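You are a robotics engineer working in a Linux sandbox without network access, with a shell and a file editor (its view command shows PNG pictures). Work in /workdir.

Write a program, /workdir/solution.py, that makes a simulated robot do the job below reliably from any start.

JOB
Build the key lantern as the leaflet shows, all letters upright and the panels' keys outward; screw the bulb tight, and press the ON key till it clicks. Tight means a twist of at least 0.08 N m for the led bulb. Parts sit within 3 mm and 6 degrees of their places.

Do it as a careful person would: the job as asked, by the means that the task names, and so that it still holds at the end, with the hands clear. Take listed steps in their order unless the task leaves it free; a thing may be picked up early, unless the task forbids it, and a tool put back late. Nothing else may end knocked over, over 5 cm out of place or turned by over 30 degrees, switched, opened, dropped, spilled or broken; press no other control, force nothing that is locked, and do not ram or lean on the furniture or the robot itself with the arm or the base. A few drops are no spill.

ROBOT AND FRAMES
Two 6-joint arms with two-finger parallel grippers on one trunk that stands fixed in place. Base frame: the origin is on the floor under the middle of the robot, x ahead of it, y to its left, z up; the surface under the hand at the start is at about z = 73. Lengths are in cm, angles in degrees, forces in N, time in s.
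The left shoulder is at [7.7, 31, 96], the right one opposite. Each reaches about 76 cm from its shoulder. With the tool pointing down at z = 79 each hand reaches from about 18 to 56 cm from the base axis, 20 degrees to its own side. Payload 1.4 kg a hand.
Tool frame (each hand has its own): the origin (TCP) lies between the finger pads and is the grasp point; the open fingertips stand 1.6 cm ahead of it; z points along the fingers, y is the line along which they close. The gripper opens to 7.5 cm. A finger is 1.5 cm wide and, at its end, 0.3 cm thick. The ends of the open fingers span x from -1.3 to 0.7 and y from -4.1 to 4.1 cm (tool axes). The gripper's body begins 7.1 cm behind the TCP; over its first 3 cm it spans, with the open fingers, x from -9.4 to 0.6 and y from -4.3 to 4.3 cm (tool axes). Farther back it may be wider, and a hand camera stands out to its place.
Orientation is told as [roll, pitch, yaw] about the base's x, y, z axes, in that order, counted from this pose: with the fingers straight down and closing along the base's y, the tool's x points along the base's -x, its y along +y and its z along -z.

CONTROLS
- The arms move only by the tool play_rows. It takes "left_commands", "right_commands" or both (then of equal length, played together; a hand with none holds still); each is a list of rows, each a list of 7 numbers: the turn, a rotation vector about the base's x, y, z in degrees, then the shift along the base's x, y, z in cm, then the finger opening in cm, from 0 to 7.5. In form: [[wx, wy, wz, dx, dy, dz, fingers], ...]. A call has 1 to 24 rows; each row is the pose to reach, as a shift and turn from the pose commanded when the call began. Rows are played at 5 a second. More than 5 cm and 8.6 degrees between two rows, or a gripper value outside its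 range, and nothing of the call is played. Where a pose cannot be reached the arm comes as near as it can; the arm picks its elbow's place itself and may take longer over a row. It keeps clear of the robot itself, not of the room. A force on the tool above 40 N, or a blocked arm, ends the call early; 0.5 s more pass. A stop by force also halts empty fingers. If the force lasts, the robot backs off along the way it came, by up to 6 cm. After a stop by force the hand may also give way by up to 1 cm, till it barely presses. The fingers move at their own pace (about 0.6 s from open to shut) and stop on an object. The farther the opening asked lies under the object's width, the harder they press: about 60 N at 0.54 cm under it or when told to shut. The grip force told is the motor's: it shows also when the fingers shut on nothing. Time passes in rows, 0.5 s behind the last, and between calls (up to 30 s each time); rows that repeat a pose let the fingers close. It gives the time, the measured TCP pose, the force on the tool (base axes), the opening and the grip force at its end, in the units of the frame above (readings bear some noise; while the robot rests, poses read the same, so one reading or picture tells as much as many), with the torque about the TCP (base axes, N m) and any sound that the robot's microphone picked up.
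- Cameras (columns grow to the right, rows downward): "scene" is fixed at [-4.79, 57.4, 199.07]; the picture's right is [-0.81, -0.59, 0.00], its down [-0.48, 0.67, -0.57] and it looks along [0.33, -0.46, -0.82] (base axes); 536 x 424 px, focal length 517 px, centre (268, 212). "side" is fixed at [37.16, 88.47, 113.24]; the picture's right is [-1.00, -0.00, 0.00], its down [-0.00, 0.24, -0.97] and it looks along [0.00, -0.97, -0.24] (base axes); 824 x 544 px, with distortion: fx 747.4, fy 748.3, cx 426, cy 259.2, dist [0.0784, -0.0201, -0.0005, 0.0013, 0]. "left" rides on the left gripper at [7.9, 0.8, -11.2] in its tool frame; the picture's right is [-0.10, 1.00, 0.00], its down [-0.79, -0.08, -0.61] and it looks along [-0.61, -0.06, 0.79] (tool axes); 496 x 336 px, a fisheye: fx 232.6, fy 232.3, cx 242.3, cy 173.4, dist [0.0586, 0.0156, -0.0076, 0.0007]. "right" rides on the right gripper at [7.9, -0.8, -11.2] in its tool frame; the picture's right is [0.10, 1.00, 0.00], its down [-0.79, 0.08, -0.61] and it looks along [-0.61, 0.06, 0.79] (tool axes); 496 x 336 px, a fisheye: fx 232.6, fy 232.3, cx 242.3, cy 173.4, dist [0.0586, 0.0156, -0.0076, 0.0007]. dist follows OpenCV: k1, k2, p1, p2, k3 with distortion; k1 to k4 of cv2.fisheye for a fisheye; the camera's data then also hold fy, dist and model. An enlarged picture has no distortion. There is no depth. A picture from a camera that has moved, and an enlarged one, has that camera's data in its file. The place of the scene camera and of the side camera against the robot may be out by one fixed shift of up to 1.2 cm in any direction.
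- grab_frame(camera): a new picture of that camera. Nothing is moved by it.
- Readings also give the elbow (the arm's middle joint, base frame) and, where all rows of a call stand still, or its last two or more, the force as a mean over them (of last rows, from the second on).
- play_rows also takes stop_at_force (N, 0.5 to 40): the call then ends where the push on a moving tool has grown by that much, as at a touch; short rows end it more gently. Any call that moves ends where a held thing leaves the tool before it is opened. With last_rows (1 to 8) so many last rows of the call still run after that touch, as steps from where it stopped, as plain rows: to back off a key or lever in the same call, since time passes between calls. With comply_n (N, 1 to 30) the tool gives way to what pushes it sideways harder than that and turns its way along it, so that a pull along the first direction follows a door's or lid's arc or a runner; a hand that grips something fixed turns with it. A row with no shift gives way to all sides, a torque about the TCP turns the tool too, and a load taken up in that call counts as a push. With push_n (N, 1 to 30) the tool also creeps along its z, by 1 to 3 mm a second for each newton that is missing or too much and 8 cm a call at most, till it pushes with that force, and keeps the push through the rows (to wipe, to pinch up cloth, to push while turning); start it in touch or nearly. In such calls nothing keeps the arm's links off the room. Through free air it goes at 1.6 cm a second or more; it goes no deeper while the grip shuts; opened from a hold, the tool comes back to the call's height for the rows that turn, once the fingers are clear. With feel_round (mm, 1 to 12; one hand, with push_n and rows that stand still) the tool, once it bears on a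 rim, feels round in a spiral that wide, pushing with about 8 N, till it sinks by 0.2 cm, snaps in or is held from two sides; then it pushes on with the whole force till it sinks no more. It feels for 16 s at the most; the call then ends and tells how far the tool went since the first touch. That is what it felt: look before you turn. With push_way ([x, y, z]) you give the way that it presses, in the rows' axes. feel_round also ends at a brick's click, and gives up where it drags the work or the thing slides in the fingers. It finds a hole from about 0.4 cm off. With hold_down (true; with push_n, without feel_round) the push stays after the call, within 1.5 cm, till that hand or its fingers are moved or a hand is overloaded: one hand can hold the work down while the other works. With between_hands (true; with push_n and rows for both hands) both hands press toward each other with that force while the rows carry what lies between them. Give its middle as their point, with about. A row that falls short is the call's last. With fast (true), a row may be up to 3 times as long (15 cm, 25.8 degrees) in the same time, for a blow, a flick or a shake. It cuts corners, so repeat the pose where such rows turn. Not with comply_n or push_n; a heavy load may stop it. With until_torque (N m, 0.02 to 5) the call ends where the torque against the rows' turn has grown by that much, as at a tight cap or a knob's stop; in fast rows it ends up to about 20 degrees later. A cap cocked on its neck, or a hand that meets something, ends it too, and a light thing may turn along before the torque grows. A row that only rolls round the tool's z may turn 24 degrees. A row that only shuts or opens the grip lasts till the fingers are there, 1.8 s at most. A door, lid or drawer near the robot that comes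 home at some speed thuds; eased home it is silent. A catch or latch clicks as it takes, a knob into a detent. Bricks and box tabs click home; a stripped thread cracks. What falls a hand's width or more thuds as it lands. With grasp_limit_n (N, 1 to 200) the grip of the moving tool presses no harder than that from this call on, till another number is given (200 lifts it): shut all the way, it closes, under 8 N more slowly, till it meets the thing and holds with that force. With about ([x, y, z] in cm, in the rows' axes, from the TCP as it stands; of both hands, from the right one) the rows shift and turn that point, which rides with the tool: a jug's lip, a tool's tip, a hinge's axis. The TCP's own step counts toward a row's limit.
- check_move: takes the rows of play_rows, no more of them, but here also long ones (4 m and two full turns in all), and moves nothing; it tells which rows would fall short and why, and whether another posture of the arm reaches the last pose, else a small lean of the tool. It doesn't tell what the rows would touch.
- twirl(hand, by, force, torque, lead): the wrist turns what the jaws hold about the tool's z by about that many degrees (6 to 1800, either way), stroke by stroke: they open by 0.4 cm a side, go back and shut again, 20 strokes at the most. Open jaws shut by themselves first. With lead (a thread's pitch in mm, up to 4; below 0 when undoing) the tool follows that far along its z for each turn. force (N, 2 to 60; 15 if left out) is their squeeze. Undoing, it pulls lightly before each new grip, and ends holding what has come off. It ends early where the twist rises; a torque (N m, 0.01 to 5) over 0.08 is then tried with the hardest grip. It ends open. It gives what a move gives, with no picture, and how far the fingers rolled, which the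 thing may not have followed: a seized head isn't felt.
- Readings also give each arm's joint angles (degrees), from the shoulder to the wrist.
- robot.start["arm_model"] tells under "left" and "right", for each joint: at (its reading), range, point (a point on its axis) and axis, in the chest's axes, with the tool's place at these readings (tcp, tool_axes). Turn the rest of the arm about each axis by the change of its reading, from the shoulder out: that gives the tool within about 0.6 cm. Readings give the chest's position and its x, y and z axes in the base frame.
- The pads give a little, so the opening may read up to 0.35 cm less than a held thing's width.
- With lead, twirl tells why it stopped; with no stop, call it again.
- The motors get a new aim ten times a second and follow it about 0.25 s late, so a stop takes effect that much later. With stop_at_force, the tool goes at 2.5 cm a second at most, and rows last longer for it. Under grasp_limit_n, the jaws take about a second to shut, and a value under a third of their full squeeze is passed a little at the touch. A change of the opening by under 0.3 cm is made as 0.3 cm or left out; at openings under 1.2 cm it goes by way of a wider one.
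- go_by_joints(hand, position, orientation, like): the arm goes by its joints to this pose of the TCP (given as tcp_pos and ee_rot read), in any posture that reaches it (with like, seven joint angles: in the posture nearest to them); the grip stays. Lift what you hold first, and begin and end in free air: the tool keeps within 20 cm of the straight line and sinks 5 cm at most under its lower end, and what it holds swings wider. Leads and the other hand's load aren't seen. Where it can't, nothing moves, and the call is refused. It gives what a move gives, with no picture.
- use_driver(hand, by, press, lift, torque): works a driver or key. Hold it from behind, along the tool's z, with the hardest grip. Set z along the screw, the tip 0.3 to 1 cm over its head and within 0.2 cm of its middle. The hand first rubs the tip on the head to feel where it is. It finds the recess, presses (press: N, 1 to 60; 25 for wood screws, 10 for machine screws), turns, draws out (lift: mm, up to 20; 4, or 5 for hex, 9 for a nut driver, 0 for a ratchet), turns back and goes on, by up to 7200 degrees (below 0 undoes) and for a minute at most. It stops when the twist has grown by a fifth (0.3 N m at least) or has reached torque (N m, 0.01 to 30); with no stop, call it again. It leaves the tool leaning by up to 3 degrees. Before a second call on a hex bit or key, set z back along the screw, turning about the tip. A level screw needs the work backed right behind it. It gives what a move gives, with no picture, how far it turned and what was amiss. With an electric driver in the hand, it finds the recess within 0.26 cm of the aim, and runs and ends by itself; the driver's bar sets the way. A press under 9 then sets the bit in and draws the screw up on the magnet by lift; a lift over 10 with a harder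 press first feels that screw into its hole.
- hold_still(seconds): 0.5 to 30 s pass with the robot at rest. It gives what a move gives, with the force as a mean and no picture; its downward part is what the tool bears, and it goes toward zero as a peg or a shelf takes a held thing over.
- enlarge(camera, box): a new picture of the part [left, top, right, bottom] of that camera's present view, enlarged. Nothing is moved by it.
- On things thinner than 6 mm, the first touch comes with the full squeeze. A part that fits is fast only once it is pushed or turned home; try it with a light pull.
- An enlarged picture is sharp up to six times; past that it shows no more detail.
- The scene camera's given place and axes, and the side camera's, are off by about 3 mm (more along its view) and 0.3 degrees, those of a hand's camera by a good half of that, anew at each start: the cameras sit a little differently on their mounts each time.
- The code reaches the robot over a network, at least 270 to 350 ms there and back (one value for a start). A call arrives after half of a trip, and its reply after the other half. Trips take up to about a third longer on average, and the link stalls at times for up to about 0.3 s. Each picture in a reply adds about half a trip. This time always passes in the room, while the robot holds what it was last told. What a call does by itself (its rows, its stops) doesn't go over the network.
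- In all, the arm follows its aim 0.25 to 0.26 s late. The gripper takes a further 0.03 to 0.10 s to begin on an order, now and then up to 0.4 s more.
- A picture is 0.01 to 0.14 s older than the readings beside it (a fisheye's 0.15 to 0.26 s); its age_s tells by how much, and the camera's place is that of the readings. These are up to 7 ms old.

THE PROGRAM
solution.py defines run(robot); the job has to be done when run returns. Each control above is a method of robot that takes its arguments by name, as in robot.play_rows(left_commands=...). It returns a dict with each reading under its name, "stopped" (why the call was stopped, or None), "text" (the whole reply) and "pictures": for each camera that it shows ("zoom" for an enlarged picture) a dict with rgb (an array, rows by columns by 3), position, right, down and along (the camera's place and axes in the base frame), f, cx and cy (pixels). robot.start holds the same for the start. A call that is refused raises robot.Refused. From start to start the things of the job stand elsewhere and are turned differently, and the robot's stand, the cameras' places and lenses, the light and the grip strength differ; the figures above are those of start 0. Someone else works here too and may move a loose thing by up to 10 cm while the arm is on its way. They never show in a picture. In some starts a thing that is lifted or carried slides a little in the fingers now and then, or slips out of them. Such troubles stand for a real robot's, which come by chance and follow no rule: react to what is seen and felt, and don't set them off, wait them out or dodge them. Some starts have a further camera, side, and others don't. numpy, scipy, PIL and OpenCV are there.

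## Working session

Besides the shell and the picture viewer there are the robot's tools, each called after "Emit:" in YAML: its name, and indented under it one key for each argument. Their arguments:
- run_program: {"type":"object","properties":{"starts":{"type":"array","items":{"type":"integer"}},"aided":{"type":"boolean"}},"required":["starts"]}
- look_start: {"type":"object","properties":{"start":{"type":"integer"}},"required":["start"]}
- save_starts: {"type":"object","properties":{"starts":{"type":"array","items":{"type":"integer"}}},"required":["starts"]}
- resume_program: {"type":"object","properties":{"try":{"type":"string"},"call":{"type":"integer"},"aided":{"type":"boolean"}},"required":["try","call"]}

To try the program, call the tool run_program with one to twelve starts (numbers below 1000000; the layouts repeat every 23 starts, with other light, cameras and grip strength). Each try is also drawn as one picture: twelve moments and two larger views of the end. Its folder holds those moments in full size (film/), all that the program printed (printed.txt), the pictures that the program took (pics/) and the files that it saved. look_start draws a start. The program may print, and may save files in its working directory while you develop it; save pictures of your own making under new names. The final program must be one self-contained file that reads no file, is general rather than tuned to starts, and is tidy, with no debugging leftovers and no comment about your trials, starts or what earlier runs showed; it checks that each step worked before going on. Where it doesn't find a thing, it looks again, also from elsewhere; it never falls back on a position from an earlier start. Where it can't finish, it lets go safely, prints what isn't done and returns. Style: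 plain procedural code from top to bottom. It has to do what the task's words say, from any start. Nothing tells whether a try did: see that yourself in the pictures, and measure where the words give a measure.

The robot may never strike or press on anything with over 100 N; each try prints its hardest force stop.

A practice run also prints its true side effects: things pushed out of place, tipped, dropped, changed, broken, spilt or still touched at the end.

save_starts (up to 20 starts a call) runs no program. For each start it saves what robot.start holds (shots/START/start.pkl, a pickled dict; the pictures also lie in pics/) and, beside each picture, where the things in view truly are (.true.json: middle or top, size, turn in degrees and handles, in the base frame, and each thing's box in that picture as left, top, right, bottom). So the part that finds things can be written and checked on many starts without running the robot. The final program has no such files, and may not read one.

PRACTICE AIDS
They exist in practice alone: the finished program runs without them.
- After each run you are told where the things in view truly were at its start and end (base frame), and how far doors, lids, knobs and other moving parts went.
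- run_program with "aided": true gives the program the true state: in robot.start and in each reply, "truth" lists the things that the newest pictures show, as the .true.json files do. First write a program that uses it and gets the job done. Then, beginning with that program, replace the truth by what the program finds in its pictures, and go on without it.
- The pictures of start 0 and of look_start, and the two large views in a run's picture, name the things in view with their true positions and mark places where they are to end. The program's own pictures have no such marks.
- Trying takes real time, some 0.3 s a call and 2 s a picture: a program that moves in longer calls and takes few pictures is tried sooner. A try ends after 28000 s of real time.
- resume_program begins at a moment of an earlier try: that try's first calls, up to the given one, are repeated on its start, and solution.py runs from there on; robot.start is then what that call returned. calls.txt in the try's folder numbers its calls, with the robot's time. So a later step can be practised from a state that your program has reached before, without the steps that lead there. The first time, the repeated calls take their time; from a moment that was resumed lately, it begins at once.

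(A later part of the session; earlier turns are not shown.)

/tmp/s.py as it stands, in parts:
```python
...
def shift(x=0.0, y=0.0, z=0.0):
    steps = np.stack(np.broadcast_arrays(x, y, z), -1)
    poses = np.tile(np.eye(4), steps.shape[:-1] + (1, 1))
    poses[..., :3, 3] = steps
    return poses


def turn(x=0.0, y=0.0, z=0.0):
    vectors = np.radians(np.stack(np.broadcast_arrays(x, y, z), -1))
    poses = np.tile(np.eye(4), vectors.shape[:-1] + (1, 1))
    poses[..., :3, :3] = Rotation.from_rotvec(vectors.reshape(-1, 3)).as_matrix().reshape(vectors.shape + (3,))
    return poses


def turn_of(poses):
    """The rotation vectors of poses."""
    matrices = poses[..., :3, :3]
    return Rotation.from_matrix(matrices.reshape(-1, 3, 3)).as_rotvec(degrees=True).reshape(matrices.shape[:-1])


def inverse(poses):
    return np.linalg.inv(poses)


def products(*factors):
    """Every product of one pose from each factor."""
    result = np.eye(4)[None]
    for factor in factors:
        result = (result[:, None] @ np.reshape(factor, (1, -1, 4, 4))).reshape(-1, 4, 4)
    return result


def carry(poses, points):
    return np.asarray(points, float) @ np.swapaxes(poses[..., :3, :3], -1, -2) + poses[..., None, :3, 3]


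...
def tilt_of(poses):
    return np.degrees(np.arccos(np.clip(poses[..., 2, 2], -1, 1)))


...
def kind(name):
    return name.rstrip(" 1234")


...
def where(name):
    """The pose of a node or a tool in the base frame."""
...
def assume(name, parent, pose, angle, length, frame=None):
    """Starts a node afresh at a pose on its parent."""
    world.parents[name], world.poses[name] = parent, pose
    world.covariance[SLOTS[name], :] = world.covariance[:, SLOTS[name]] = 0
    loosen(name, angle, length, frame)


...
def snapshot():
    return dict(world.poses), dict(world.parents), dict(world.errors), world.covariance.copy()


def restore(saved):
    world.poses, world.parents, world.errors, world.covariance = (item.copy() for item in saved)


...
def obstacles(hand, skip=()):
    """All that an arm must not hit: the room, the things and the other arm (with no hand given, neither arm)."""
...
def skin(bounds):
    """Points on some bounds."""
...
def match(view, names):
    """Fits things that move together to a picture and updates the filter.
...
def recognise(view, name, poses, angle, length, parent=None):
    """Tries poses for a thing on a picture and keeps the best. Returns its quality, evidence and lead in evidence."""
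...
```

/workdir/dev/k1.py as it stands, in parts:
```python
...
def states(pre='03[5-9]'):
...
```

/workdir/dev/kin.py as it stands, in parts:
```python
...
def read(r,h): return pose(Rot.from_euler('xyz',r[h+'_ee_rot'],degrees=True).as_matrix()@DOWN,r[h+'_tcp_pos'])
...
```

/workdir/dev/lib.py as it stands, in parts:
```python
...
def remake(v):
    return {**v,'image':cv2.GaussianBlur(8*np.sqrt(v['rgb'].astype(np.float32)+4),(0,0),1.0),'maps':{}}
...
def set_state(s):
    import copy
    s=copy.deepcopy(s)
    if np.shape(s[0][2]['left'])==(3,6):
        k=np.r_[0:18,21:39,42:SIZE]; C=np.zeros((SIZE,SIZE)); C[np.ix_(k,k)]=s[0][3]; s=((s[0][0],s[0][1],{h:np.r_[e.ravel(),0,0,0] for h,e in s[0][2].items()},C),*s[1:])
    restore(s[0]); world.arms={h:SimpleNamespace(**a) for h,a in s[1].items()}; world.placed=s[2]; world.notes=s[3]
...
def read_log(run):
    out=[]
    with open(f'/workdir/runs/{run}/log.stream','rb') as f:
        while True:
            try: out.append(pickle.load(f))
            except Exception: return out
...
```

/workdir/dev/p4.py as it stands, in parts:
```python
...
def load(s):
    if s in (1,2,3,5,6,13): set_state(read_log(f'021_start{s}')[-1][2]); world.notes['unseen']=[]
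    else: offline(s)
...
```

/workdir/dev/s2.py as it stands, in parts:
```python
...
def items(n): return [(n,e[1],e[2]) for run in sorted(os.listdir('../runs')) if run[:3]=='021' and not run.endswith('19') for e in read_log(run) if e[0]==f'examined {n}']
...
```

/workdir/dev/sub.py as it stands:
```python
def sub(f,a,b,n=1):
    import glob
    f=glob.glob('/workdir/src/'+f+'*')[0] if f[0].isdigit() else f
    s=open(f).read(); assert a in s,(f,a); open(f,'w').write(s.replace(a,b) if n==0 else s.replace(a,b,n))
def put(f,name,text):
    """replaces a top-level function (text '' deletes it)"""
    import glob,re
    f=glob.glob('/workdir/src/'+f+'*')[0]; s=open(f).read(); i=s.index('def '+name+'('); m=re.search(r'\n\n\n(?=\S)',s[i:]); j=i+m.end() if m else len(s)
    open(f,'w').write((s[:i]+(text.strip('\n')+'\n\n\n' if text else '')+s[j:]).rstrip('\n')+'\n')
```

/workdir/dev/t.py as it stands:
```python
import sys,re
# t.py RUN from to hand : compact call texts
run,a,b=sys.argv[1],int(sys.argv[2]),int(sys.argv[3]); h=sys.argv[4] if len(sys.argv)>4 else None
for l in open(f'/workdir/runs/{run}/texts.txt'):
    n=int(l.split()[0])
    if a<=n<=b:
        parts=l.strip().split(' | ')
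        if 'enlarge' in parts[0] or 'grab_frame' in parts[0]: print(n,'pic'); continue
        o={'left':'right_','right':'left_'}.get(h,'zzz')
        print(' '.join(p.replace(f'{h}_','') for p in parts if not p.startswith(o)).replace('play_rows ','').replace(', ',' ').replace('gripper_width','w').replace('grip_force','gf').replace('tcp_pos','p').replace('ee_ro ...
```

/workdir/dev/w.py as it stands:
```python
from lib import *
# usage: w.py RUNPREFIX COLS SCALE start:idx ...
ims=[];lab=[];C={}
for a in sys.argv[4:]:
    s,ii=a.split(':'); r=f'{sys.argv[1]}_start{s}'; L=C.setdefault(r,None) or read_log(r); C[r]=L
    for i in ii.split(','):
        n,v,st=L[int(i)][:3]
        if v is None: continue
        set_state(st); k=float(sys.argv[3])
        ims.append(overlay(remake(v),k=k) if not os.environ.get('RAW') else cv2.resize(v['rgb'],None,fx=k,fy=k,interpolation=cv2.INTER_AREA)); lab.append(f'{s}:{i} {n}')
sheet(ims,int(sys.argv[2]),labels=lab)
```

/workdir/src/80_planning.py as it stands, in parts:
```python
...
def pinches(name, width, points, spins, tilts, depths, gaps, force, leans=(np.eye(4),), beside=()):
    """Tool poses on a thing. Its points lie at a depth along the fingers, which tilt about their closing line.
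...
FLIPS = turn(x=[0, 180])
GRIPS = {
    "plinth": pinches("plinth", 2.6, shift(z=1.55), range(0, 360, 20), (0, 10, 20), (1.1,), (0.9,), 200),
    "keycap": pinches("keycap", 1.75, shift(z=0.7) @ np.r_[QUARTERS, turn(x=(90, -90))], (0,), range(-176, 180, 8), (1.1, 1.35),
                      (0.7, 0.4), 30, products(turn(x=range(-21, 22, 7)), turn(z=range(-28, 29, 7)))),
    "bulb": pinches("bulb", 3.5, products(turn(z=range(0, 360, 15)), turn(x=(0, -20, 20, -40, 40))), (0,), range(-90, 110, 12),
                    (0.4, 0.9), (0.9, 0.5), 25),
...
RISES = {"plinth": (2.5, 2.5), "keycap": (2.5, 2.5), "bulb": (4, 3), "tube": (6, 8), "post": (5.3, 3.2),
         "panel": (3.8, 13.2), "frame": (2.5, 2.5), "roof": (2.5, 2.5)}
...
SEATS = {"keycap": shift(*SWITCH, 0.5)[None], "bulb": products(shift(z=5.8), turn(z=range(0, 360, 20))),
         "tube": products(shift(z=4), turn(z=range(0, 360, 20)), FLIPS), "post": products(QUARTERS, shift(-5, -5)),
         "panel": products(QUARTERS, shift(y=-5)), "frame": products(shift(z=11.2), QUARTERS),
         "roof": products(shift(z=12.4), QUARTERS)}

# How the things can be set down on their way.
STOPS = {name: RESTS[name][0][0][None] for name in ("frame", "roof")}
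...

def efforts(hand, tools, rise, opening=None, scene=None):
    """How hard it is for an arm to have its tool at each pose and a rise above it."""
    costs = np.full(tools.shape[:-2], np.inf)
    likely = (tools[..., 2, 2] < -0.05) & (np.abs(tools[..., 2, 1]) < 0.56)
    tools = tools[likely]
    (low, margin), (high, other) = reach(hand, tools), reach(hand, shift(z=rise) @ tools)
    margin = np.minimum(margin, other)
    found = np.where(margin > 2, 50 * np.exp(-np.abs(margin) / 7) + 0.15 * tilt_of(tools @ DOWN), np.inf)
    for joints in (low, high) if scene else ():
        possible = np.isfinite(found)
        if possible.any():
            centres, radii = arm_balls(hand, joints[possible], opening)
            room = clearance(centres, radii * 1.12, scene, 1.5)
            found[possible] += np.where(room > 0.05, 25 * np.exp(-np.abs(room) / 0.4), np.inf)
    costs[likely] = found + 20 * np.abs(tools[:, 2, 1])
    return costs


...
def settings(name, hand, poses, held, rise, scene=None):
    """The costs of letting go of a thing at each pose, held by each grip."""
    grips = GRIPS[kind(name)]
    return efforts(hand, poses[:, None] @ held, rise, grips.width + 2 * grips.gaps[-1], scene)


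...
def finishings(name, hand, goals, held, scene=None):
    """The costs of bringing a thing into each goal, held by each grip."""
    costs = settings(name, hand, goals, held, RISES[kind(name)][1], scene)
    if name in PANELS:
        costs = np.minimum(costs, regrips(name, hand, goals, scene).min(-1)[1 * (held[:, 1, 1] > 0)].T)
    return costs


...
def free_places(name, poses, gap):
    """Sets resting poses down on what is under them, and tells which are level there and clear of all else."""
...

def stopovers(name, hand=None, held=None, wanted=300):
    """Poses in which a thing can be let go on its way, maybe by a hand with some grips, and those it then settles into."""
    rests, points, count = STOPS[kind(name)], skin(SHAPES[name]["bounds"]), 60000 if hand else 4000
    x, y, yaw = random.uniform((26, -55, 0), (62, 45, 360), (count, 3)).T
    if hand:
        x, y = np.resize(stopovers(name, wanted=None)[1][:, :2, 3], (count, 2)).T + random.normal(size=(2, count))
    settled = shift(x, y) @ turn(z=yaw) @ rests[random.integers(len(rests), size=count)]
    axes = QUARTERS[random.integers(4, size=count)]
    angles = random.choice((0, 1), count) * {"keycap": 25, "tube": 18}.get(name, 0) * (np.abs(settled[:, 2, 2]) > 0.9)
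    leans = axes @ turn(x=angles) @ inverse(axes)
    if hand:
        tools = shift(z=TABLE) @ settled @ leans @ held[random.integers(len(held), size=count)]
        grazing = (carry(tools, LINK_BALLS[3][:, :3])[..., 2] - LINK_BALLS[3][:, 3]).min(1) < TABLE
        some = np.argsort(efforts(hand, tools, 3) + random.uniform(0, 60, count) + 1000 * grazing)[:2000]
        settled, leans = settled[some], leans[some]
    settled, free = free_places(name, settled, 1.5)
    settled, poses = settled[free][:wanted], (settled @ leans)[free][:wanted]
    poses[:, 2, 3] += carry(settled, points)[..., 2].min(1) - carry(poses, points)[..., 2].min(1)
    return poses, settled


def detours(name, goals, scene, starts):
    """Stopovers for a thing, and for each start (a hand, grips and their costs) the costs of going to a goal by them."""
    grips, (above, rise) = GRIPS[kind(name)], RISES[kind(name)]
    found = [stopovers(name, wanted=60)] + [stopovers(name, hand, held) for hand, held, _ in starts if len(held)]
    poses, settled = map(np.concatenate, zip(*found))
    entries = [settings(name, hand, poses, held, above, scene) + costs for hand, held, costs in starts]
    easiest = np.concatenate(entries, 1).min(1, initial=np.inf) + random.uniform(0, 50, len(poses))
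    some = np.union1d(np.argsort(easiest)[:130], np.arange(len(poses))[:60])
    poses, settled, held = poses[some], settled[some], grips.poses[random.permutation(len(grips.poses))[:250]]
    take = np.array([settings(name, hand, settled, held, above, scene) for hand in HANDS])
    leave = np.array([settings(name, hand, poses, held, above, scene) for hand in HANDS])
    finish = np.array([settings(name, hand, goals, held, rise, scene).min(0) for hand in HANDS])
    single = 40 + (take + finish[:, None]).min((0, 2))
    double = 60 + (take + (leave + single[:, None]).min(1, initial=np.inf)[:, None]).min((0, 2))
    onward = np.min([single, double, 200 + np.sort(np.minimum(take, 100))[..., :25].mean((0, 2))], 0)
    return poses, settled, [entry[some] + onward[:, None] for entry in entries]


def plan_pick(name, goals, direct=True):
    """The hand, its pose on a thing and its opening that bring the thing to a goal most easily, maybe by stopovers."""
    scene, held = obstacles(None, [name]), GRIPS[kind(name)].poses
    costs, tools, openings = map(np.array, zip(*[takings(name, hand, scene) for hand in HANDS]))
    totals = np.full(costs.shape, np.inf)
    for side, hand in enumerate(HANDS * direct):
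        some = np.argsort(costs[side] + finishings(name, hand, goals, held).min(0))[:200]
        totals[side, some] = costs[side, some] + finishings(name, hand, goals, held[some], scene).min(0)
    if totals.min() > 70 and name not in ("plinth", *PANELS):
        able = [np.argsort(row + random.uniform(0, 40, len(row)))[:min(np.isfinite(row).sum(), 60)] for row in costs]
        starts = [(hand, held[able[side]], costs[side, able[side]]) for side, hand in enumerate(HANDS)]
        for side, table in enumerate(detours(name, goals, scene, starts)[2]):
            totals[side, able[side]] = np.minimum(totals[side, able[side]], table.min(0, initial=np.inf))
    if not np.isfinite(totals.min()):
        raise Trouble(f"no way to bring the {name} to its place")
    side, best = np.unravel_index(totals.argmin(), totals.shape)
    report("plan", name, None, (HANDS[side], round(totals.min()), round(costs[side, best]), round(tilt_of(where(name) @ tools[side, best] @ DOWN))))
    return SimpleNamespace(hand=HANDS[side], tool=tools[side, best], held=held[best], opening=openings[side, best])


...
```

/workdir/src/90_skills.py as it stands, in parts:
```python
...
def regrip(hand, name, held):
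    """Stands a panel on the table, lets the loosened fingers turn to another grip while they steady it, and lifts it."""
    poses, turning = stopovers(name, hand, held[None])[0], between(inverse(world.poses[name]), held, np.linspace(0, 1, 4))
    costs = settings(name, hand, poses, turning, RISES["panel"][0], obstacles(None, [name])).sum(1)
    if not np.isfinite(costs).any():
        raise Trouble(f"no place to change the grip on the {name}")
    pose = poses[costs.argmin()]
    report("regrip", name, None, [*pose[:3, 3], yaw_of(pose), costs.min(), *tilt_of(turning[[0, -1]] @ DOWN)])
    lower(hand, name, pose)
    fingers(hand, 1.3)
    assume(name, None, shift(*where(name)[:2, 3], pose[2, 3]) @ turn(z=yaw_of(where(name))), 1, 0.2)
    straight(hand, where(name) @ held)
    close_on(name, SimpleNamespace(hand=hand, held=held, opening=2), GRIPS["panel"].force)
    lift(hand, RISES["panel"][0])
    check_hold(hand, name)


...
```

View /workdir/m.png

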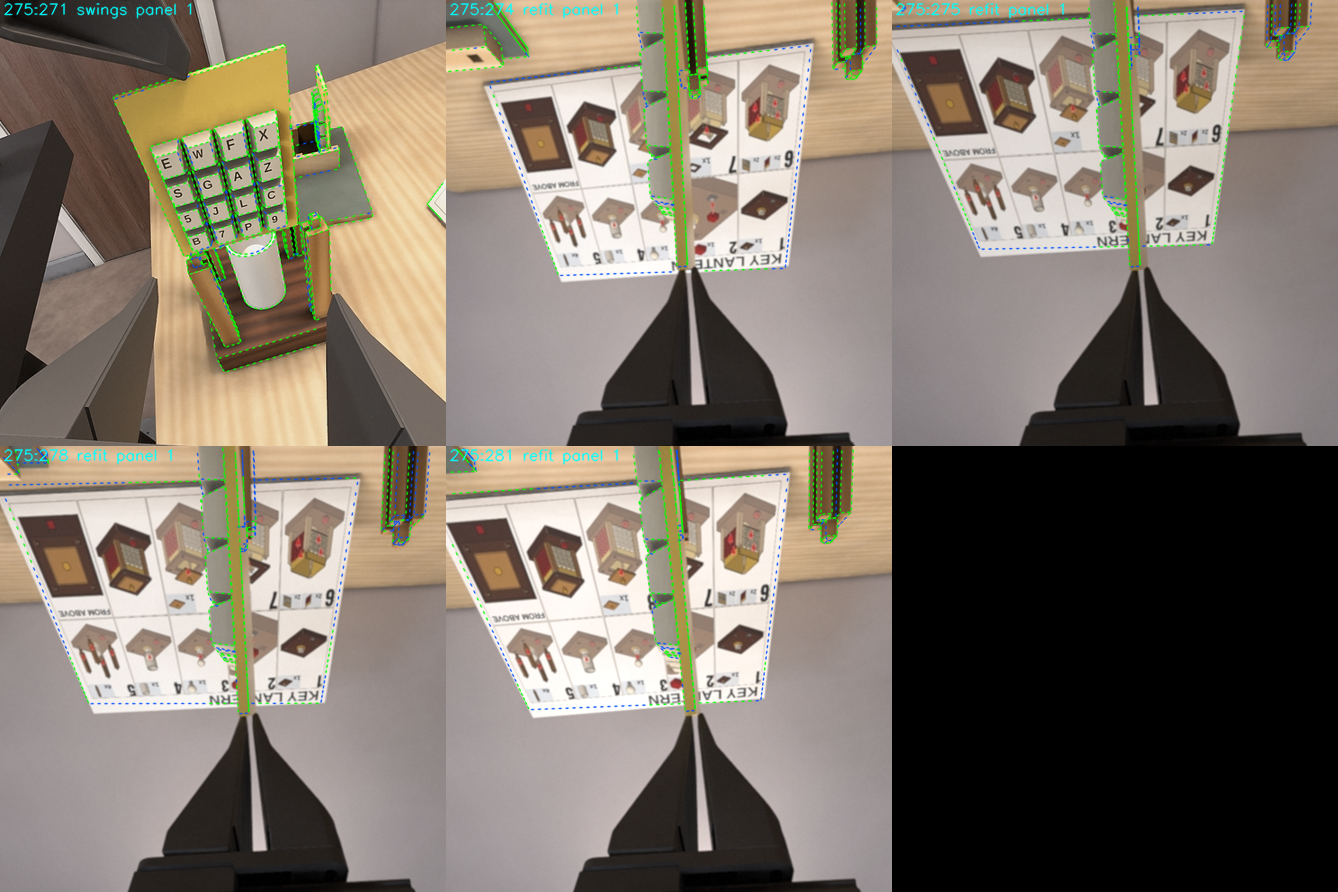

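```bash
cd /workdir/dev; python3 t.py 039_start275 467 474 left | cut -c1-170; sed -n 70,102p ../runs/039_start260/log.txt | cut -c1-100;  python3 w.py 039 4 0.68 260:68,71,73,76,78,79,82,86 275:266,268,269 267:118,124,125 269:78,80
```

```text
467 pic
468 {} [4] t: 872.5 p: [50.95 17.62 85.21] r: [0.3 -18.5 -26.4] force: [0.8 0.3 0.1] torque: [0.04 0.02 0.02] w: 0.32 gf: 56.0 left joints allow a turn about the tool's z
469 {} [5] t: 874.3 p: [51.01 17.6 84.47] r: [0.5 -18.9 -26.5] force: [0.5 1.8 3.3] torque: [0.02 0.04 0.0] w: 0.32 gf: 55.7 left joints allow a turn about the tool's z o
470 {'grasp_limit_n': 200} [4] t: 875.9 p: [51.03 17.64 84.4] r: [0.5 -19.0 -26.4] force: [-1.1 -0.5 -0.2] mean force: [0.16 0.06 0.13] torque: [-0.01 0.0 0.01] w: 1.33 g
471 {} [12] t: 879.1 p: [50.81 17.93 83.64] r: [-1.3 -48.8 -24.7] force: [2.9 -1.3 -0.4] torque: [0.08 0.04 -0.02] w: 1.33 gf: 0.0 left joints allow a turn about the tool
472 {'grasp_limit_n': 50} [4] t: 880.8 p: [50.87 17.89 83.64] r: [-1.4 -49.1 -24.8] force: [0.6 -0.2 -0.3] mean force: [0.72 -0.26 0.0] torque: [0.01 -0.02 0.04] w: 0.32 
473 {} [5] t: 882.6 p: [50.79 17.86 87.4] r: [-1.3 -49.2 -24.9] force: [0.1 -0.8 -2.4] torque: [0.0 -0.06 -0.01] w: 0.26 gf: 56.3 left joints allow a turn about the tool'
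474 pic
 69 c124 t=242 plan keycap ('right', 86, 59, 23)
 70 c127 t=253 round post board [ 0.44  0.8  43.98]
 71 c128 t=253 refit keycap [ 0.88 12.    0.99  0.99  3.51]
 72 c128 t=253 letters keycap [  0.46 179.85]
 73 c132 t=259 refit keycap [  0.   1.  nan -inf -inf]
 74 c132 t=259 letters keycap [-inf   0.]
 75 c136 t=265 closed keycap [ 1.76 -0.34 -0.06 -0.52 -0.03 -0.29  7.1 ]
 76 c138 t=267 refit keycap [ 0.54  1.    0.42  0.33 -0.27]
 77 c138 t=267 onward keycap 16.0
 78 c141 t=275 refit keycap [ 0.55 12.   -1.99  0.93  1.23]
 79 c145 t=279 refit keycap [ 0.7  12.    1.23  1.81  2.95]
 80 c148 t=284 hover keycap [ 0.01  0.05  0.95  0.09 -0.22  0.16]
 81 c149 t=287 landed keycap [ 0.14 -0.   -0.29 -0.01 -0.3  -0.09]
 82 c150 t=287 refit keycap [ 0.7  12.    3.03  2.98  3.89]
 83 c150 t=287 seen keycap [ 0.16  2.39  1.33  3.68 -2.59  4.36]
 84 c152 t=289 refit keycap [0.67 1.   4.67 4.63 2.67]
 85 c152 t=289 doubt keycap [ 0.26 -1.   -0.1 ]
 86 c154 t=296 swings keycap [  0.06 -10.11   0.25  -5.18  -5.18]
 87 c154 t=296 second keycap [ 0. -0. -0. -0. -0. -0.]
 88 c154 t=296 doubt keycap [ 0.26 -1.   -0.1 ]
 89 c156 t=299 swings keycap [ 0.12 -8.81  0.31 -1.67 -1.67]
 90 c156 t=299 second keycap [ 0.  0. -0.  0.  0. -0.]
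 91 c156 t=299 doubt keycap [ 0.26 -1.   -0.1 ]
 92 c158 t=302 swings keycap [ 0.14 -8.15  0.26 -2.45 -2.45]
 93 c158 t=302 second keycap [ 0. -0.  0. -0. -0.  0.]
 94 c160 t=309 refit keycap [0.71 1.   6.1  5.38 3.84]
 95 c164 t=314 refit keycap [0.71 1.   6.11 2.92 5.09]
 96 c166 t=317 hover keycap [ 0.05  0.01  1.   -0.04 -0.11  0.07]
 97 c167 t=320 landed keycap [-0.04 -0.03 -0.27 -0.28 -0.19  0.08]
 98 c168 t=320 refit keycap [0.71 1.   6.   5.53 4.46]
 99 c168 t=320 seen keycap [-0.03 -0.05 -0.29 -0.22 -0.1   0.07]
100 c169 t=323 sunk keycap [-0.11 -0.08 -0.3  -0.46  0.12  0.26]
101 c173 t=327 refit keycap [ 0.6  12.   -2.09 -0.57  2.57]
```

View /workdir/m.png

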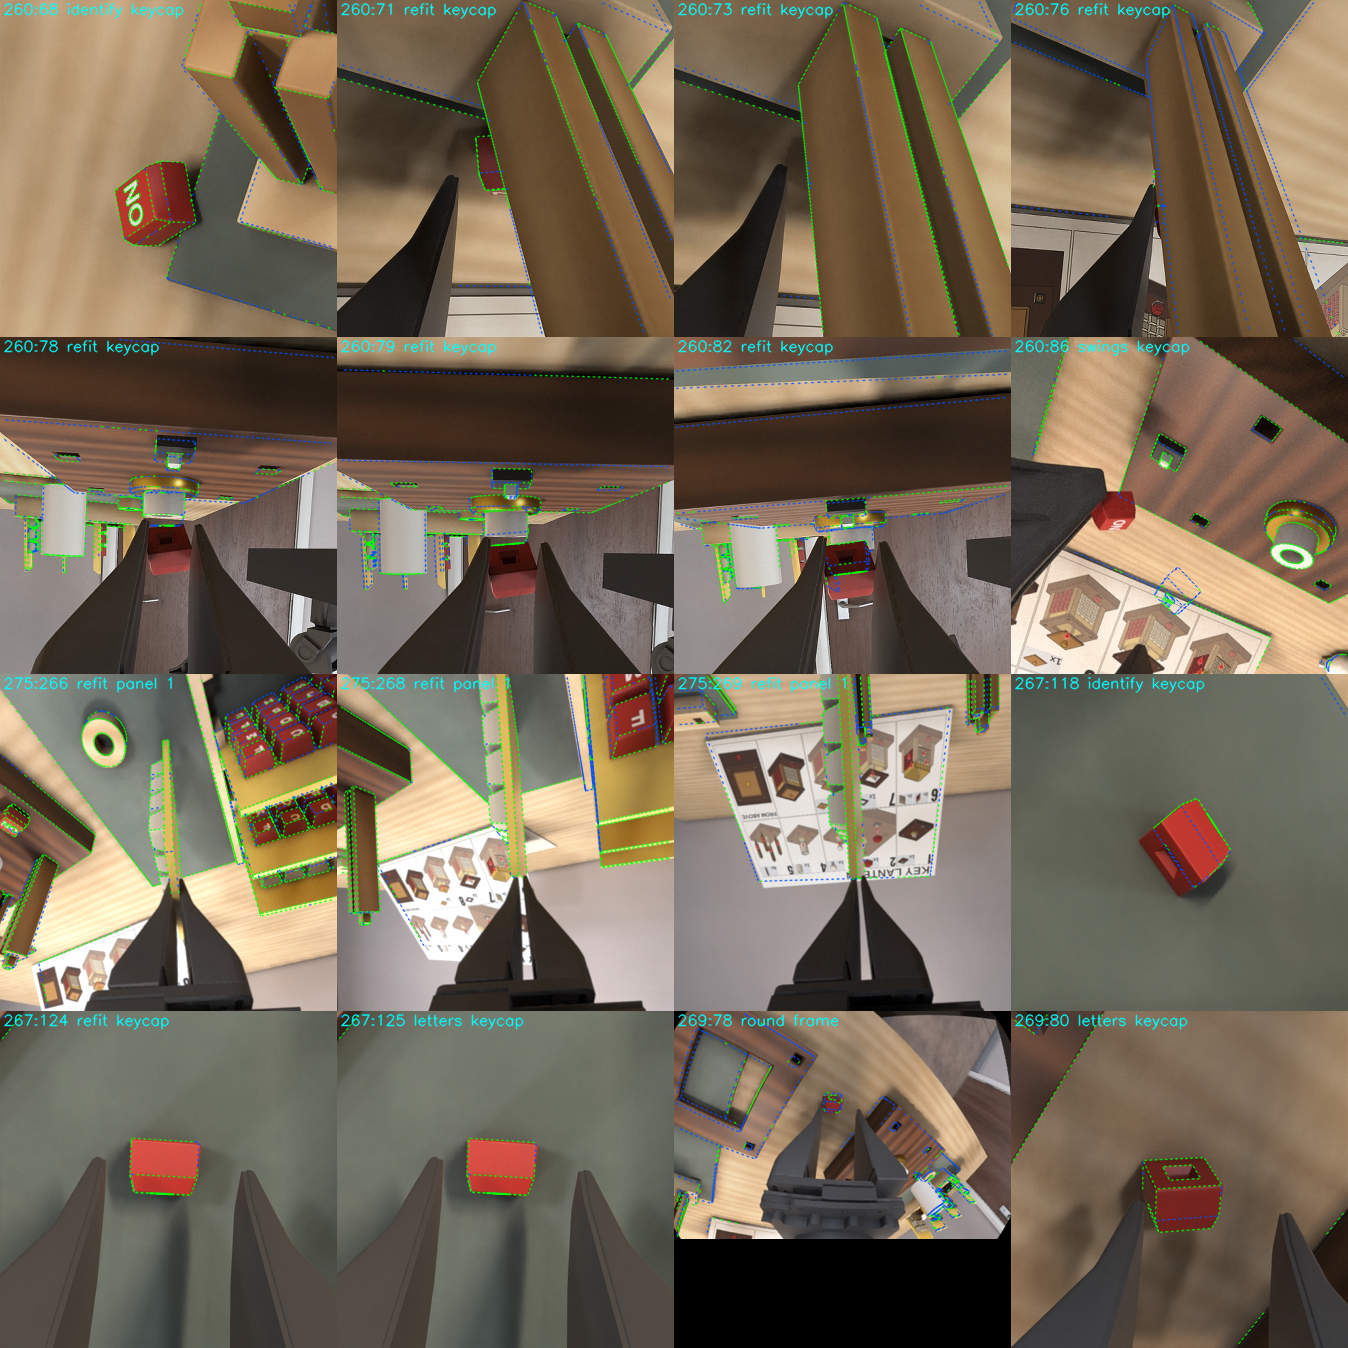

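```bash
cd /workdir/dev; rm -rf /tmp/src_old; cp -r ../src /tmp/src_old; cat > /tmp/e.py <<'EOF'
from sub import *
sub('80','''    "bulb": pinches("bulb", 3.5, products(turn(z=range(0, 360, 15)), turn(x=(0, -20, 20, -40, 40))), (0,), range(-90, 110, 12),''',
'''    "bulb": pinches("bulb", 3.5, products(turn(z=range(0, 360, 15)), turn(x=(0, -20, 20, -40, 40))), (0,), range(-138, 140, 12),''')
s=open('/workdir/src/80_planning.py').read()
i=s.index('# How the things can be set down on their way.'); j=s.index('def efforts(')
s=s[:i]+'''
def stops(name, rests, spins, drawbacks=0, angles=()):
    """The poses in which a thing can be let go on a level top, those that it then settles into, and their costs."""
    angles = np.r_[0, np.repeat(angles, 4)]
    axes, rests = np.resize(QUARTERS, (len(angles), 4, 4)), products(np.array(rests), spins)
    poses, settled = products(axes @ turn(x=angles) @ inverse(axes), rests), np.tile(rests, (len(angles), 1, 1))
    points = skin(SHAPES[name]["bounds"])
    poses[:, 2, 3] += carry(settled, points)[..., 2].min(1) - carry(poses, points)[..., 2].min(1)
    drawbacks = np.resize(np.repeat(drawbacks, len(spins)), len(poses))
    return SimpleNamespace(poses=poses, settled=settled, drawbacks=drawbacks, costs=np.repeat(0.5 * angles, len(rests)))


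STOPS = {"keycap": stops("keycap", np.array(RESTS["keycap"][0])[[0, 1, 3]], QUARTERS, (0, 80, 160), (20, 32)),
         "tube": stops("tube", RESTS["tube"][0][::3], products(FLIPS, HEADINGS), (0, 30), (18,)),
         "bulb": stops("bulb", RESTS["bulb"][0][:1], HEADINGS), "post": stops("post 1", RESTS["post 1"][0], QUARTERS),
         "panel": stops("panel 1", [shift()], [shift()]),
         **{name: stops(name, RESTS[name][0][:1], [shift()]) for name in ("frame", "roof")}}


'''+s[j:]
open('/workdir/src/80_planning.py','w').write(s)
put('80','stopovers','''
def leavings(name, held):
    """The cost of each way to let go of a thing, held by each grip, as far as a level top alone decides."""
    ways, balls = STOPS[kind(name)], LINK_BALLS[3]
    tools = ways.poses[:, None] @ held
    clear = (tools[..., 2, :3] @ balls[:, :3].T + tools[..., 2, 3:] > 1.25 * balls[:, 3]).all(-1)
    level = (tools[..., 2, 2] < 0) & (np.abs(tools[..., 2, 1]) < 0.56)
    costs = (ways.costs + ways.drawbacks)[:, None] + 0.3 * tilt_of(tools @ DOWN) + 100 * np.abs(tools[..., 2, 1])
    return np.where(clear & level, costs, np.inf)


def stopovers(name, hand, held, wanted=300):
    """Free poses in which a hand with some grips can let go of a thing, those it then settles into, and their ways."""
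    ways, costs, count = STOPS[kind(name)], leavings(name, held), 40000
    places = shift(*random.uniform((26, -55), (62, 45), (4000, 2)).T) @ turn(z=random.uniform(0, 360, 4000))
    places = places[np.argsort(~free_places(name, places @ ways.settled[0], 1.5)[1])[:]]
''')
EOF
echo skip
```

```text
skip
```

```bash
cd /workdir/dev; cat > /tmp/e.py <<'EOF'
from sub import *
sub('80','''range(-90, 110, 12),''','''range(-138, 140, 12),''')
s=open('/workdir/src/80_planning.py').read()
i=s.index('# How the things can be set down on their way.'); j=s.index('def efforts(')
s=s[:i]+'''
def stops(name, rest, spins=np.eye(4), drawback=0, angles=()):
    """The poses, some leaning by angles, in which a thing can be let go on a level top to settle into one of its rests."""
    angles, rests, points = np.r_[0, np.repeat(angles, 4)], products(rest, spins), skin(SHAPES[name]["bounds"])
    axes = np.resize(QUARTERS, (len(angles), 4, 4))
    poses, settled = products(axes @ turn(x=angles) @ inverse(axes), rests), np.tile(rests, (len(angles), 1, 1))
    poses[:, 2, 3] += carry(settled, points)[..., 2].min(1) - carry(poses, points)[..., 2].min(1)
    return SimpleNamespace(poses=poses, settled=settled, costs=np.repeat(0.5 * angles, len(rests)), drawback=drawback)


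STOPS = {"keycap": [stops("keycap", RESTS["keycap"][0][rest], QUARTERS, drawback, (20, 32))
                    for rest, drawback in ((0, 0), (1, 90), (3, 180))],
         "tube": [stops("tube", RESTS["tube"][0][rest], products(FLIPS, HEADINGS), 10 * rest, (18,)) for rest in (0, 3)],
         "bulb": [stops("bulb", RESTS["bulb"][0][0], HEADINGS)], "post": [stops("post 1", RESTS["post 1"][0][0], QUARTERS)],
         "panel": [stops("panel 1", shift())], **{name: [stops(name, RESTS[name][0][0])] for name in ("frame", "roof")}}


'''+s[j:]
open('/workdir/src/80_planning.py','w').write(s)
put('80','stopovers','''
def leavings(ways, held):
    """The cost of each way to let go of a thing, held by each grip, as far as a level top alone decides."""
    tools, balls = ways.poses[:, None] @ held, LINK_BALLS[3]
    clear = (tools[..., 2, :3] @ balls[:, :3].T + tools[..., 2, 3:] > 1.25 * balls[:, 3]).all(-1)
    level = (tools[..., 2, 2] < 0) & (np.abs(tools[..., 2, 1]) < 0.56)
    costs = ways.drawback + ways.costs[:, None] + 0.3 * tilt_of(tools @ DOWN) + 100 * np.abs(tools[..., 2, 1])
    return np.where(clear & level, costs, np.inf)


def stopovers(name, ways, hand, held, count=20000):
    """Free poses in which a hand with some grips can let go of a thing, those it then settles into, costs and drawbacks."""
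    places = shift(*random.uniform((26, -55), (62, 45), (3000, 2)).T) @ turn(z=random.uniform(0, 360, 3000))
    places = places[free_places(name, places @ ways.settled[0], 1.5)[1], :2, 3]
    places = shift(*(np.resize(places, (count, 2)) + random.normal(size=(count, 2))).T) @ turn(z=random.uniform(0, 360, count))
    costs = leavings(ways, held)
    pairs = np.argsort(costs, None)[:max(np.isfinite(costs).sum(), 1)]
    way, grip = np.unravel_index(random.choice(pairs, count), costs.shape)
    effort = efforts(hand, shift(z=TABLE) @ places @ ways.poses[way] @ held[grip], 3)
    some = np.argsort(effort + ways.costs[way] + random.uniform(0, 60, count))[:1500]
    settled, free = free_places(name, places[some] @ ways.settled[way[some]], 1.5)
    settled, way = settled[free][:250], way[some][free][:250]
    return settled @ inverse(ways.settled[way]) @ ways.poses[way], settled, ways.costs[way], np.full(len(way), ways.drawback)


def prospects(name, held):
    """For each grip, the cost of the best way to let go of a thing."""
    return np.min([leavings(ways, held).min(0) for ways in STOPS[kind(name)]], 0)
''')
put('80','detours','''
def detours(name, goals, scene, starts):
    """Stopovers for a thing, and for each start (a hand, grips and their costs) the costs of going to a goal by them."""
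    grips, (above, rise) = GRIPS[kind(name)], RISES[kind(name)]
    found = [stopovers(name, ways, hand, held) for ways in STOPS[kind(name)] for hand, held, _ in starts if len(held)]
    poses, settled, leaning, drawbacks = map(np.concatenate, zip(*found))
    entries = [settings(name, hand, poses, held, above, scene) + costs + leaning[:, None] for hand, held, costs in starts]
    some = np.argsort(np.concatenate(entries, 1).min(1, initial=np.inf) + drawbacks + random.uniform(0, 60, len(poses)))[:200]
    poses, settled, held = poses[some], settled[some], grips.poses[random.permutation(len(grips.poses))[:300]]
    take = np.array([settings(name, hand, settled, held, above, scene) for hand in HANDS])
    finish = np.array([settings(name, hand, goals, held, rise, scene).min(0) for hand in HANDS])
    onward = (take + np.minimum(finish, 110 + prospects(name, held))[:, None]).min((0, 2))
    onward += 25 + 0.4 * np.sort(np.minimum(take, 100))[..., :25].mean((0, 2))
    return poses, settled, [entry[some] + onward[:, None] for entry in entries]
''')
sub('80','''    if totals.min() > 70 and name not in ("plinth", *PANELS):
        able = [np.argsort(row + random.uniform(0, 40, len(row)))[:min(np.isfinite(row).sum(), 60)] for row in costs]
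''','''    if totals.min() > 70 and np.isfinite(costs).any() and name not in ("plinth", *PANELS):
        ranks = costs + np.minimum(prospects(name, held), 500) + random.uniform(0, 60, costs.shape)
        able = [np.argsort(row)[:min(np.isfinite(row).sum(), 50)] for row in ranks]
''')
sub('90','stopovers(name, hand, held[None])[0], between','stopovers(name, STOPS["panel"][0], hand, held[None])[0], between')
EOF
PYTHONPATH=. python3 /tmp/e.py; cat > mo.py <<'EOF'
"""mo.py: plays the planner's moves without physics, from logged 'plan' states. args RUN:IDX or 'all KIND'"""
from lib import *
import lib,glob
lib.report=lambda *a:None
def moves(n,most=8):
    out=[]; seats=SEATS[kind(n)]
    if n in POSTS: seats=seats[:1]
    for k in range(most):
        goals=where('plinth')@seats
        try: p=plan_pick(n,goals)
        except Trouble: out.append('noway'); continue
        held=p.held[None]; sc=obstacles(None,[n]); c=finishings(n,p.hand,goals,held,sc)[:,0].min(); done=True
        for _ in range((c>60)*(1+3*np.isinf(c))):
            poses,settled,(t,)=detours(n,goals,sc,[(p.hand,held,0)])
            if t.min(initial=np.inf)<c:
                s=settled[t.argmin()]; out.append('%s%.0f>%.0f(%.0f,%.0f)'%(p.hand[0],t.min(),tilt_of(s),*s[:2,3]))
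                assume(n,None,shift(*random.normal(size=2)*.2)@s@shift()@np.linalg.inv(shift())@np.eye(4),1,.1); done=False; break
        if done:
            if np.isfinite(c): out.append('%s%.0f OK'%(p.hand[0],c)); return out
            out.append('noplace')
    return out
def cached():
    f='/tmp/pstates.pkl'; C=pickle.load(open(f,'rb')) if os.path.exists(f) else {}
    for r in sorted(glob.glob('/workdir/runs/03[5-9]*')+glob.glob('/workdir/runs/0[4-9]*')):
        r=os.path.basename(r)
        if r not in C and os.path.exists(f'/workdir/runs/{r}/log.stream'):
            C[r]=[(i,e[0][5:],e[2],e[3]) for i,e in enumerate(read_log(r)) if e[0].startswith('plan ') and e[3][1]>70 and 'panel' not in e[0] and 'plinth' not in e[0]][:8]
    pickle.dump(C,open(f,'wb')); return C
if __name__=='__main__':
    if sys.argv[1]=='all':
        seen=set(); jobs=[]
        for r,es in cached().items():
            for i,n,s,info in es:
                set_state(s); key=(int(r.split('start')[1])%23,kind(n),round(tilt_of(where(n))/60))
                if kind(n) in sys.argv[2].split(',') and key not in seen: seen.add(key); jobs.append((r,i,n,s))
        for r,i,n,s in jobs[int(sys.argv[3])::int(sys.argv[4])]:
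            set_state(s); t=time.process_time(); a='%s:%d L%d %s tilt %.0f'%(r,i,int(r.split('start')[1])%23,n,tilt_of(where(n))); print(a,*moves(n),'cpu %.0f'%(time.process_time()-t),flush=True)
    else:
        for a in sys.argv[1:]:
            r,i,n=a.split(':'); set_state(read_log(r)[int(i)][2]); t=time.process_time(); print(a,*moves(n),'cpu %.0f'%(time.process_time()-t),flush=True)
EOF
export OMP_NUM_THREADS=1 OPENBLAS_NUM_THREADS=1; python3 -c "import mo; mo.cached()"; (timeout 550 python3 mo.py all keycap 0 2 > /tmp/a0.txt 2>&1 &  timeout 550 python3 mo.py all keycap 1 2 > /tmp/a1.txt 2>&1; wait); cat /tmp/a0.txt /tmp/a1.txt
```

```text
035_start141:43 L3 keycap tilt 3 r84>0(37,-17) r7 OK cpu 3
035_start145:48 L7 keycap tilt 33 r14 OK cpu 1
036_start151:43 L13 keycap tilt 1 r8 OK cpu 1
036_start155:39 L17 keycap tilt 1 r86>0(35,-14) r6 OK cpu 3
037_start175:50 L14 keycap tilt 91 r207>90(42,-40) r90>0(43,-35) r5 OK cpu 5
037_start186:43 L2 keycap tilt 93 r198>90(44,-1) r89>0(46,0) l5 OK cpu 7
038_start246:103 L16 keycap tilt 2 l7 OK cpu 3
039_start272:65 L19 keycap tilt 178 r211>90(34,4) r92>0(37,-43) r7 OK cpu 7
035_start142:50 L4 keycap tilt 34 r87>0(39,-10) r6 OK cpu 3
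035_start146:41 L8 keycap tilt 2 r13 OK cpu 1
036_start154:44 L16 keycap tilt 92 r117>90(42,-44) r34 OK cpu 3
036_start156:41 L18 keycap tilt 92 r105>0(34,22) l5 OK cpu 4
037_start180:49 L19 keycap tilt 2 r11 OK cpu 1
037_start186:92 L2 keycap tilt 180 r105>90(27,17) l14 OK cpu 5
039_start260:109 L7 keycap tilt 178 r210>90(34,10) l84>0(37,9) r5 OK cpu 8
039_start295:60 L19 keycap tilt 103 r91>0(36,-45) r5 OK cpu 3
```

```bash
cd /workdir/dev; export OMP_NUM_THREADS=1 OPENBLAS_NUM_THREADS=1; (timeout 570 python3 mo.py all bulb,tube,frame,roof,post 0 2 > /tmp/a0.txt 2>&1 &  timeout 570 python3 mo.py all bulb,tube,frame,roof,post 1 2 > /tmp/a1.txt 2>&1; wait); cat /tmp/a0.txt /tmp/a1.txt; python3 mo.py 039_start295:190:bulb 039_start295:190:tube 039_start295:190:roof  039_start295:190:frame
```

```text
035_start143:132 L5 tube tilt 59 l101>90(41,-19) r13 OK cpu 2
036_start150:69 L12 bulb tilt 88 l10 OK cpu 0
036_start154:87 L16 bulb tilt 78 l96>72(54,4) l6 OK cpu 1
037_start181:83 L20 bulb tilt 73 l99>72(52,14) l10 OK cpu 2
037_start182:71 L21 bulb tilt 75 l90>72(46,11) l14 OK cpu 2
037_start189:132 L5 tube tilt 90 l74>180(49,11) l6 OK cpu 3
038_start232:266 L2 post 4 tilt 90 r106>90(47,1) r22 OK cpu 1
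038_start245:148 L15 tube tilt 90 l78>0(46,10) l5 OK cpu 2
039_start264:196 L11 bulb tilt 72 l8 OK cpu 1
Traceback (most recent call last):
  File "/workdir/dev/mo.py", line 32, in <module>
    for r,es in cached().items():
                ~~~~~~^^
  File "/workdir/dev/mo.py", line 23, in cached
    f='/tmp/pstates.pkl'; C=pickle.load(open(f,'rb')) if os.path.exists(f) else {}
                            ~~~~~~~~~~~^^^^^^^^^^^^^^
_pickle.UnpicklingError: pickle data was truncated
039_start295:190:bulb l110>72(36,-20) r12 OK cpu 1
039_start295:190:tube l6 OK cpu 0
039_start295:190:roof r4 OK cpu 0
039_start295:190:frame r4 OK cpu 0
```

```bash
cd /workdir/dev; export OMP_NUM_THREADS=1 OPENBLAS_NUM_THREADS=1; sed -i 's/    pickle.dump(C,open(f,.wb.)); return C/    if len(C)>n0: pickle.dump(C,open(f,"wb"))\n    return C/; s/if os.path.exists(f) else {}$/if os.path.exists(f) else {}; n0=len(C)/' mo.py; timeout 570 python3 mo.py all bulb,tube,frame,roof,post 1 2
cat > z.py <<'EOF'
from lib import *
import lib,glob
lib.report=lambda *a:None
# held keycap: would a search over swings find a better fit?
for r in sorted(glob.glob('/workdir/runs/03[7-9]*')):
    r=os.path.basename(r); L=read_log(r); k=0
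    for i,e in enumerate(L):
        if e[0]=='refit keycap' and e[2][0][1]['keycap'] in HANDS and k<7:
            k+=1
            set_state(e[2]); v=remake(e[1]); h=world.parents['keycap']; P=world.poses['keycap']; before=snapshot()
            q,ev=match(v,['keycap']); restore(before)
            T=[t for t in e[5] or [] if 'keycap' in t['name']]; t0=tilt_of(where('keycap'))
            c=carry(P,[(0,0,.7)])[0]
            sw=where(h)@shift(*c)@turn(y=[-45,-30,-15,15,30,45])@shift(*-c)@P
            res=recognise(v,'keycap',sw,(1,5,2),(.3,.03,.3),h)
            d=norm(turn_of(inverse(P)@world.poses['keycap']))
            if d>8 and res[1]>ev-1 or q<.72 or T and abs(T[0]['tilt']-t0)>6: print(r,i,'q %.2f ev %.1f | swung q %.2f ev %.1f d %.0f | tilt est %.0f new %.0f true %s'%(q,ev,*res[:2],d,t0,tilt_of(where('keycap')),T[0]['tilt'] if T else ''),flush=True)
EOF
timeout 500 python3 z.py
```

```text
035_start146:64 L8 bulb tilt 75 l34 OK cpu 1
036_start151:89 L13 bulb tilt 72 l10 OK cpu 0
037_start176:140 L15 tube tilt 90 l120>90(37,-20) r13 OK cpu 2
037_start181:142 L20 tube tilt 97 l73>0(53,25) l4 OK cpu 2
037_start183:73 L22 bulb tilt 78 l40 OK cpu 1
038_start232:112 L2 bulb tilt 73 l93>72(32,-12) l8 OK cpu 2
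038_start232:282 L2 post 4 tilt 89 r18 OK cpu 0
038_start248:164 L18 tube tilt 91 l73>0(51,28) l5 OK cpu 2
037_start175 70 q 0.00 ev -inf | swung q 0.00 ev -inf d 45 | tilt est 105 new 105 true 93
037_start175 73 q 0.47 ev 0.3 | swung q 0.52 ev 1.0 d 26 | tilt est 90 new 90 true 79
037_start175 94 q 0.80 ev 3.7 | swung q 0.91 ev 4.5 d 10 | tilt est 94 new 84 true 94
037_start175 97 q 0.79 ev 3.6 | swung q 0.76 ev 4.5 d 13 | tilt est 25 new 12 true 25
037_start184 47 q 0.78 ev 5.2 | swung q 0.84 ev 4.7 d 21 | tilt est 2 new 22 true 0
037_start184 50 q 0.75 ev 4.8 | swung q 0.80 ev 5.4 d 18 | tilt est 0 new 18 true 1
037_start186 49 q 0.67 ev 2.4 | swung q 0.83 ev 4.7 d 50 | tilt est 95 new 45 true 93
037_start186 52 q 0.83 ev 4.1 | swung q 0.83 ev 4.7 d 51 | tilt est 91 new 40 true 89
037_start186 61 q 0.79 ev 4.3 | swung q 0.81 ev 4.2 d 18 | tilt est 94 new 76 true 93
037_start186 64 q 0.74 ev 3.5 | swung q 0.77 ev 2.7 d 13 | tilt est 22 new 10 true 21
037_start186 73 q 0.49 ev 0.2 | swung q 0.47 ev 0.1 d 3 | tilt est 95 new 95 true 95
037_start186 76 q 0.54 ev 0.6 | swung q 0.47 ev 0.2 d 38 | tilt est 90 new 90 true 91
037_start186 106 q 0.85 ev 4.0 | swung q 0.89 ev 4.6 d 8 | tilt est 171 new 163 true 177
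037_start188 52 q 0.59 ev 2.3 | swung q 0.76 ev 3.5 d 27 | tilt est 31 new 55 true 9
037_start188 54 q 0.60 ev 2.9 | swung q 0.71 ev 4.7 d 15 | tilt est 3 new 18 true 29
037_start188 55 q 0.58 ev 2.4 | swung q 0.78 ev 4.7 d 14 | tilt est 1 new 14 true 31
037_start188 58 q 0.68 ev 3.8 | swung q 0.66 ev 3.5 d 27 | tilt est 4 new 30 true 33
037_start188 61 q 0.66 ev 3.1 | swung q 0.79 ev 4.2 d 24 | tilt est 3 new 21 true 31
037_start188 63 q 0.54 ev 1.3 | swung q 0.74 ev 4.7 d 26 | tilt est 2 new 28 true 31
038_start230 53 q 0.76 ev 4.6 | swung q 0.83 ev 5.4 d 18 | tilt est 2 new 18 true 0
038_start232 52 q 0.68 ev 3.0 | swung q 0.82 ev 4.5 d 48 | tilt est 93 new 45 true 93
038_start232 56 q 0.83 ev 5.2 | swung q 0.76 ev 4.6 d 51 | tilt est 93 new 42 true 91
038_start234 52 q 0.62 ev 2.7 | swung q 0.77 ev 4.1 d 17 | tilt est 33 new 49 true 5
038_start234 57 q 0.56 ev 2.2 | swung q 0.73 ev 4.1 d 24 | tilt est 25 new 50 true 12
038_start237 67 q 0.80 ev 5.1 | swung q 0.91 ev 7.5 d 9 | tilt est 27 new 18 true 25
038_start242 60 q 0.81 ev 5.7 | swung q 0.84 ev 5.0 d 28 | tilt est 1 new 28 true 1
038_start245 72 q 0.75 ev 4.7 | swung q 0.77 ev 4.4 d 17 | tilt est 1 new 17 true 1
038_start245 73 q 0.78 ev 5.0 | swung q 0.81 ev 5.2 d 8 | tilt est 0 new 8 true 1
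038_start246 57 q 0.68 ev 2.3 | swung q 0.64 ev 2.0 d 45 | tilt est 93 new 92 true 92
038_start246 62 q 0.63 ev 1.8 | swung q 0.61 ev 1.6 d 45 | tilt est 90 new 90 true 89
038_start246 75 q 0.64 ev 2.2 | swung q 0.60 ev 1.8 d 2 | tilt est 93 new 93 true 93
038_start246 81 q 0.70 ev 2.9 | swung q 0.66 ev 2.5 d 2 | tilt est 90 new 90 true 90
038_start246 95 q 0.95 ev 5.9 | swung q 0.92 ev 5.6 d 5 | tilt est 82 new 77 true 92
038_start246 100 q 0.91 ev 4.5 | swung q 0.90 ev 5.7 d 5 | tilt est 25 new 20 true 37
038_start248 60 q 0.82 ev 4.6 | swung q 0.82 ev 4.9 d 18 | tilt est 94 new 76 true 93
038_start248 67 q 0.74 ev 4.2 | swung q 0.74 ev 4.7 d 16 | tilt est 22 new 6 true 22
039_start255 59 q 0.80 ev 4.1 | swung q 0.79 ev 5.3 d 48 | tilt est 93 new 46 true 93
039_start255 65 q 0.86 ev 4.8 | swung q 0.78 ev 5.1 d 49 | tilt est 91 new 42 true 91
039_start255 84 q 0.70 ev 2.6 | swung q 0.81 ev 3.6 d 17 | tilt est 25 new 8 true 25
039_start257 51 q 0.66 ev 2.4 | swung q 0.55 ev 1.5 d 32 | tilt est 39 new 15 true 6
039_start257 56 q 0.64 ev 2.3 | swung q 0.69 ev 4.3 d 32 | tilt est 25 new 7 true 16
039_start258 57 q 0.69 ev 4.6 | swung q 0.70 ev 4.9 d 2 | tilt est 0 new 2 true 1
039_start258 58 q 0.71 ev 4.9 | swung q 0.70 ev 4.8 d 2 | tilt est 0 new 2 true 0
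039_start258 67 q 0.76 ev 5.7 | swung q 0.75 ev 5.3 d 12 | tilt est 0 new 12 true 1
039_start258 69 q 0.69 ev 4.1 | swung q 0.70 ev 4.5 d 5 | tilt est 4 new 1 true 1
039_start260 76 q 0.57 ev 0.6 | swung q 0.40 ev -0.2 d 44 | tilt est 40 new 83 true 77
039_start260 78 q 0.60 ev 2.7 | swung q 0.56 ev 2.1 d 4 | tilt est 4 new 3 true 39
039_start260 79 q 0.67 ev 3.8 | swung q 0.61 ev 2.9 d 2 | tilt est 5 new 6 true 36
039_start260 82 q 0.71 ev 6.0 | swung q 0.65 ev 3.2 d 2 | tilt est 4 new 4 true 34
039_start260 84 q 0.71 ev 6.3 | swung q 0.74 ev 4.7 d 2 | tilt est 5 new 5 true 34
039_start260 94 q 0.71 ev 6.1 | swung q 0.72 ev 4.4 d 1 | tilt est 5 new 6 true 34
039_start260 95 q 0.71 ev 6.1 | swung q 0.60 ev 3.2 d 3 | tilt est 0 new 2 true 39
039_start267 70 q 0.75 ev 4.4 | swung q 0.77 ev 5.1 d 50 | tilt est 95 new 46 true 94
039_start267 90 q 0.61 ev 1.6 | swung q 0.62 ev 1.9 d 5 | tilt est 92 new 92 true 93
039_start267 96 q 0.62 ev 1.7 | swung q 0.61 ev 1.7 d 32 | tilt est 90 new 89 true 91
039_start267 139 q 0.84 ev 5.4 | swung q 0.89 ev 6.5 d 9 | tilt est 93 new 84 true 93
039_start269 53 q 0.59 ev 1.1 | swung q 0.60 ev 1.5 d 41 | tilt est 93 new 92 true 94
039_start269 58 q 0.56 ev 0.8 | swung q 0.57 ev 1.0 d 41 | tilt est 90 new 90 true 90
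039_start269 69 q 0.67 ev 2.7 | swung q 0.63 ev 2.2 d 1 | tilt est 92 new 92 true 92
039_start269 73 q 0.70 ev 3.1 | swung q 0.67 ev 2.7 d 1 | tilt est 89 new 89 true 90
039_start269 97 q 0.63 ev 2.5 | swung q 0.77 ev 4.1 d 43 | tilt est 90 new 47 true 89
039_start272 76 q 0.82 ev 4.6 | swung q 0.81 ev 4.9 d 26 | tilt est 155 new 129 true 156
039_start275 67 q 0.75 ev 5.0 | swung q 0.84 ev 5.2 d 29 | tilt est 1 new 30 true 1
039_start295 85 q 0.66 ev 2.0 | swung q 0.62 ev 1.6 d 2 | tilt est 93 new 93 true 93
039_start295 90 q 0.65 ev 1.9 | swung q 0.61 ev 1.6 d 2 | tilt est 89 new 89 true 90
039_start295 147 q 0.76 ev 4.6 | swung q 0.82 ev 5.0 d 20 | tilt est 92 new 73 true 92
```

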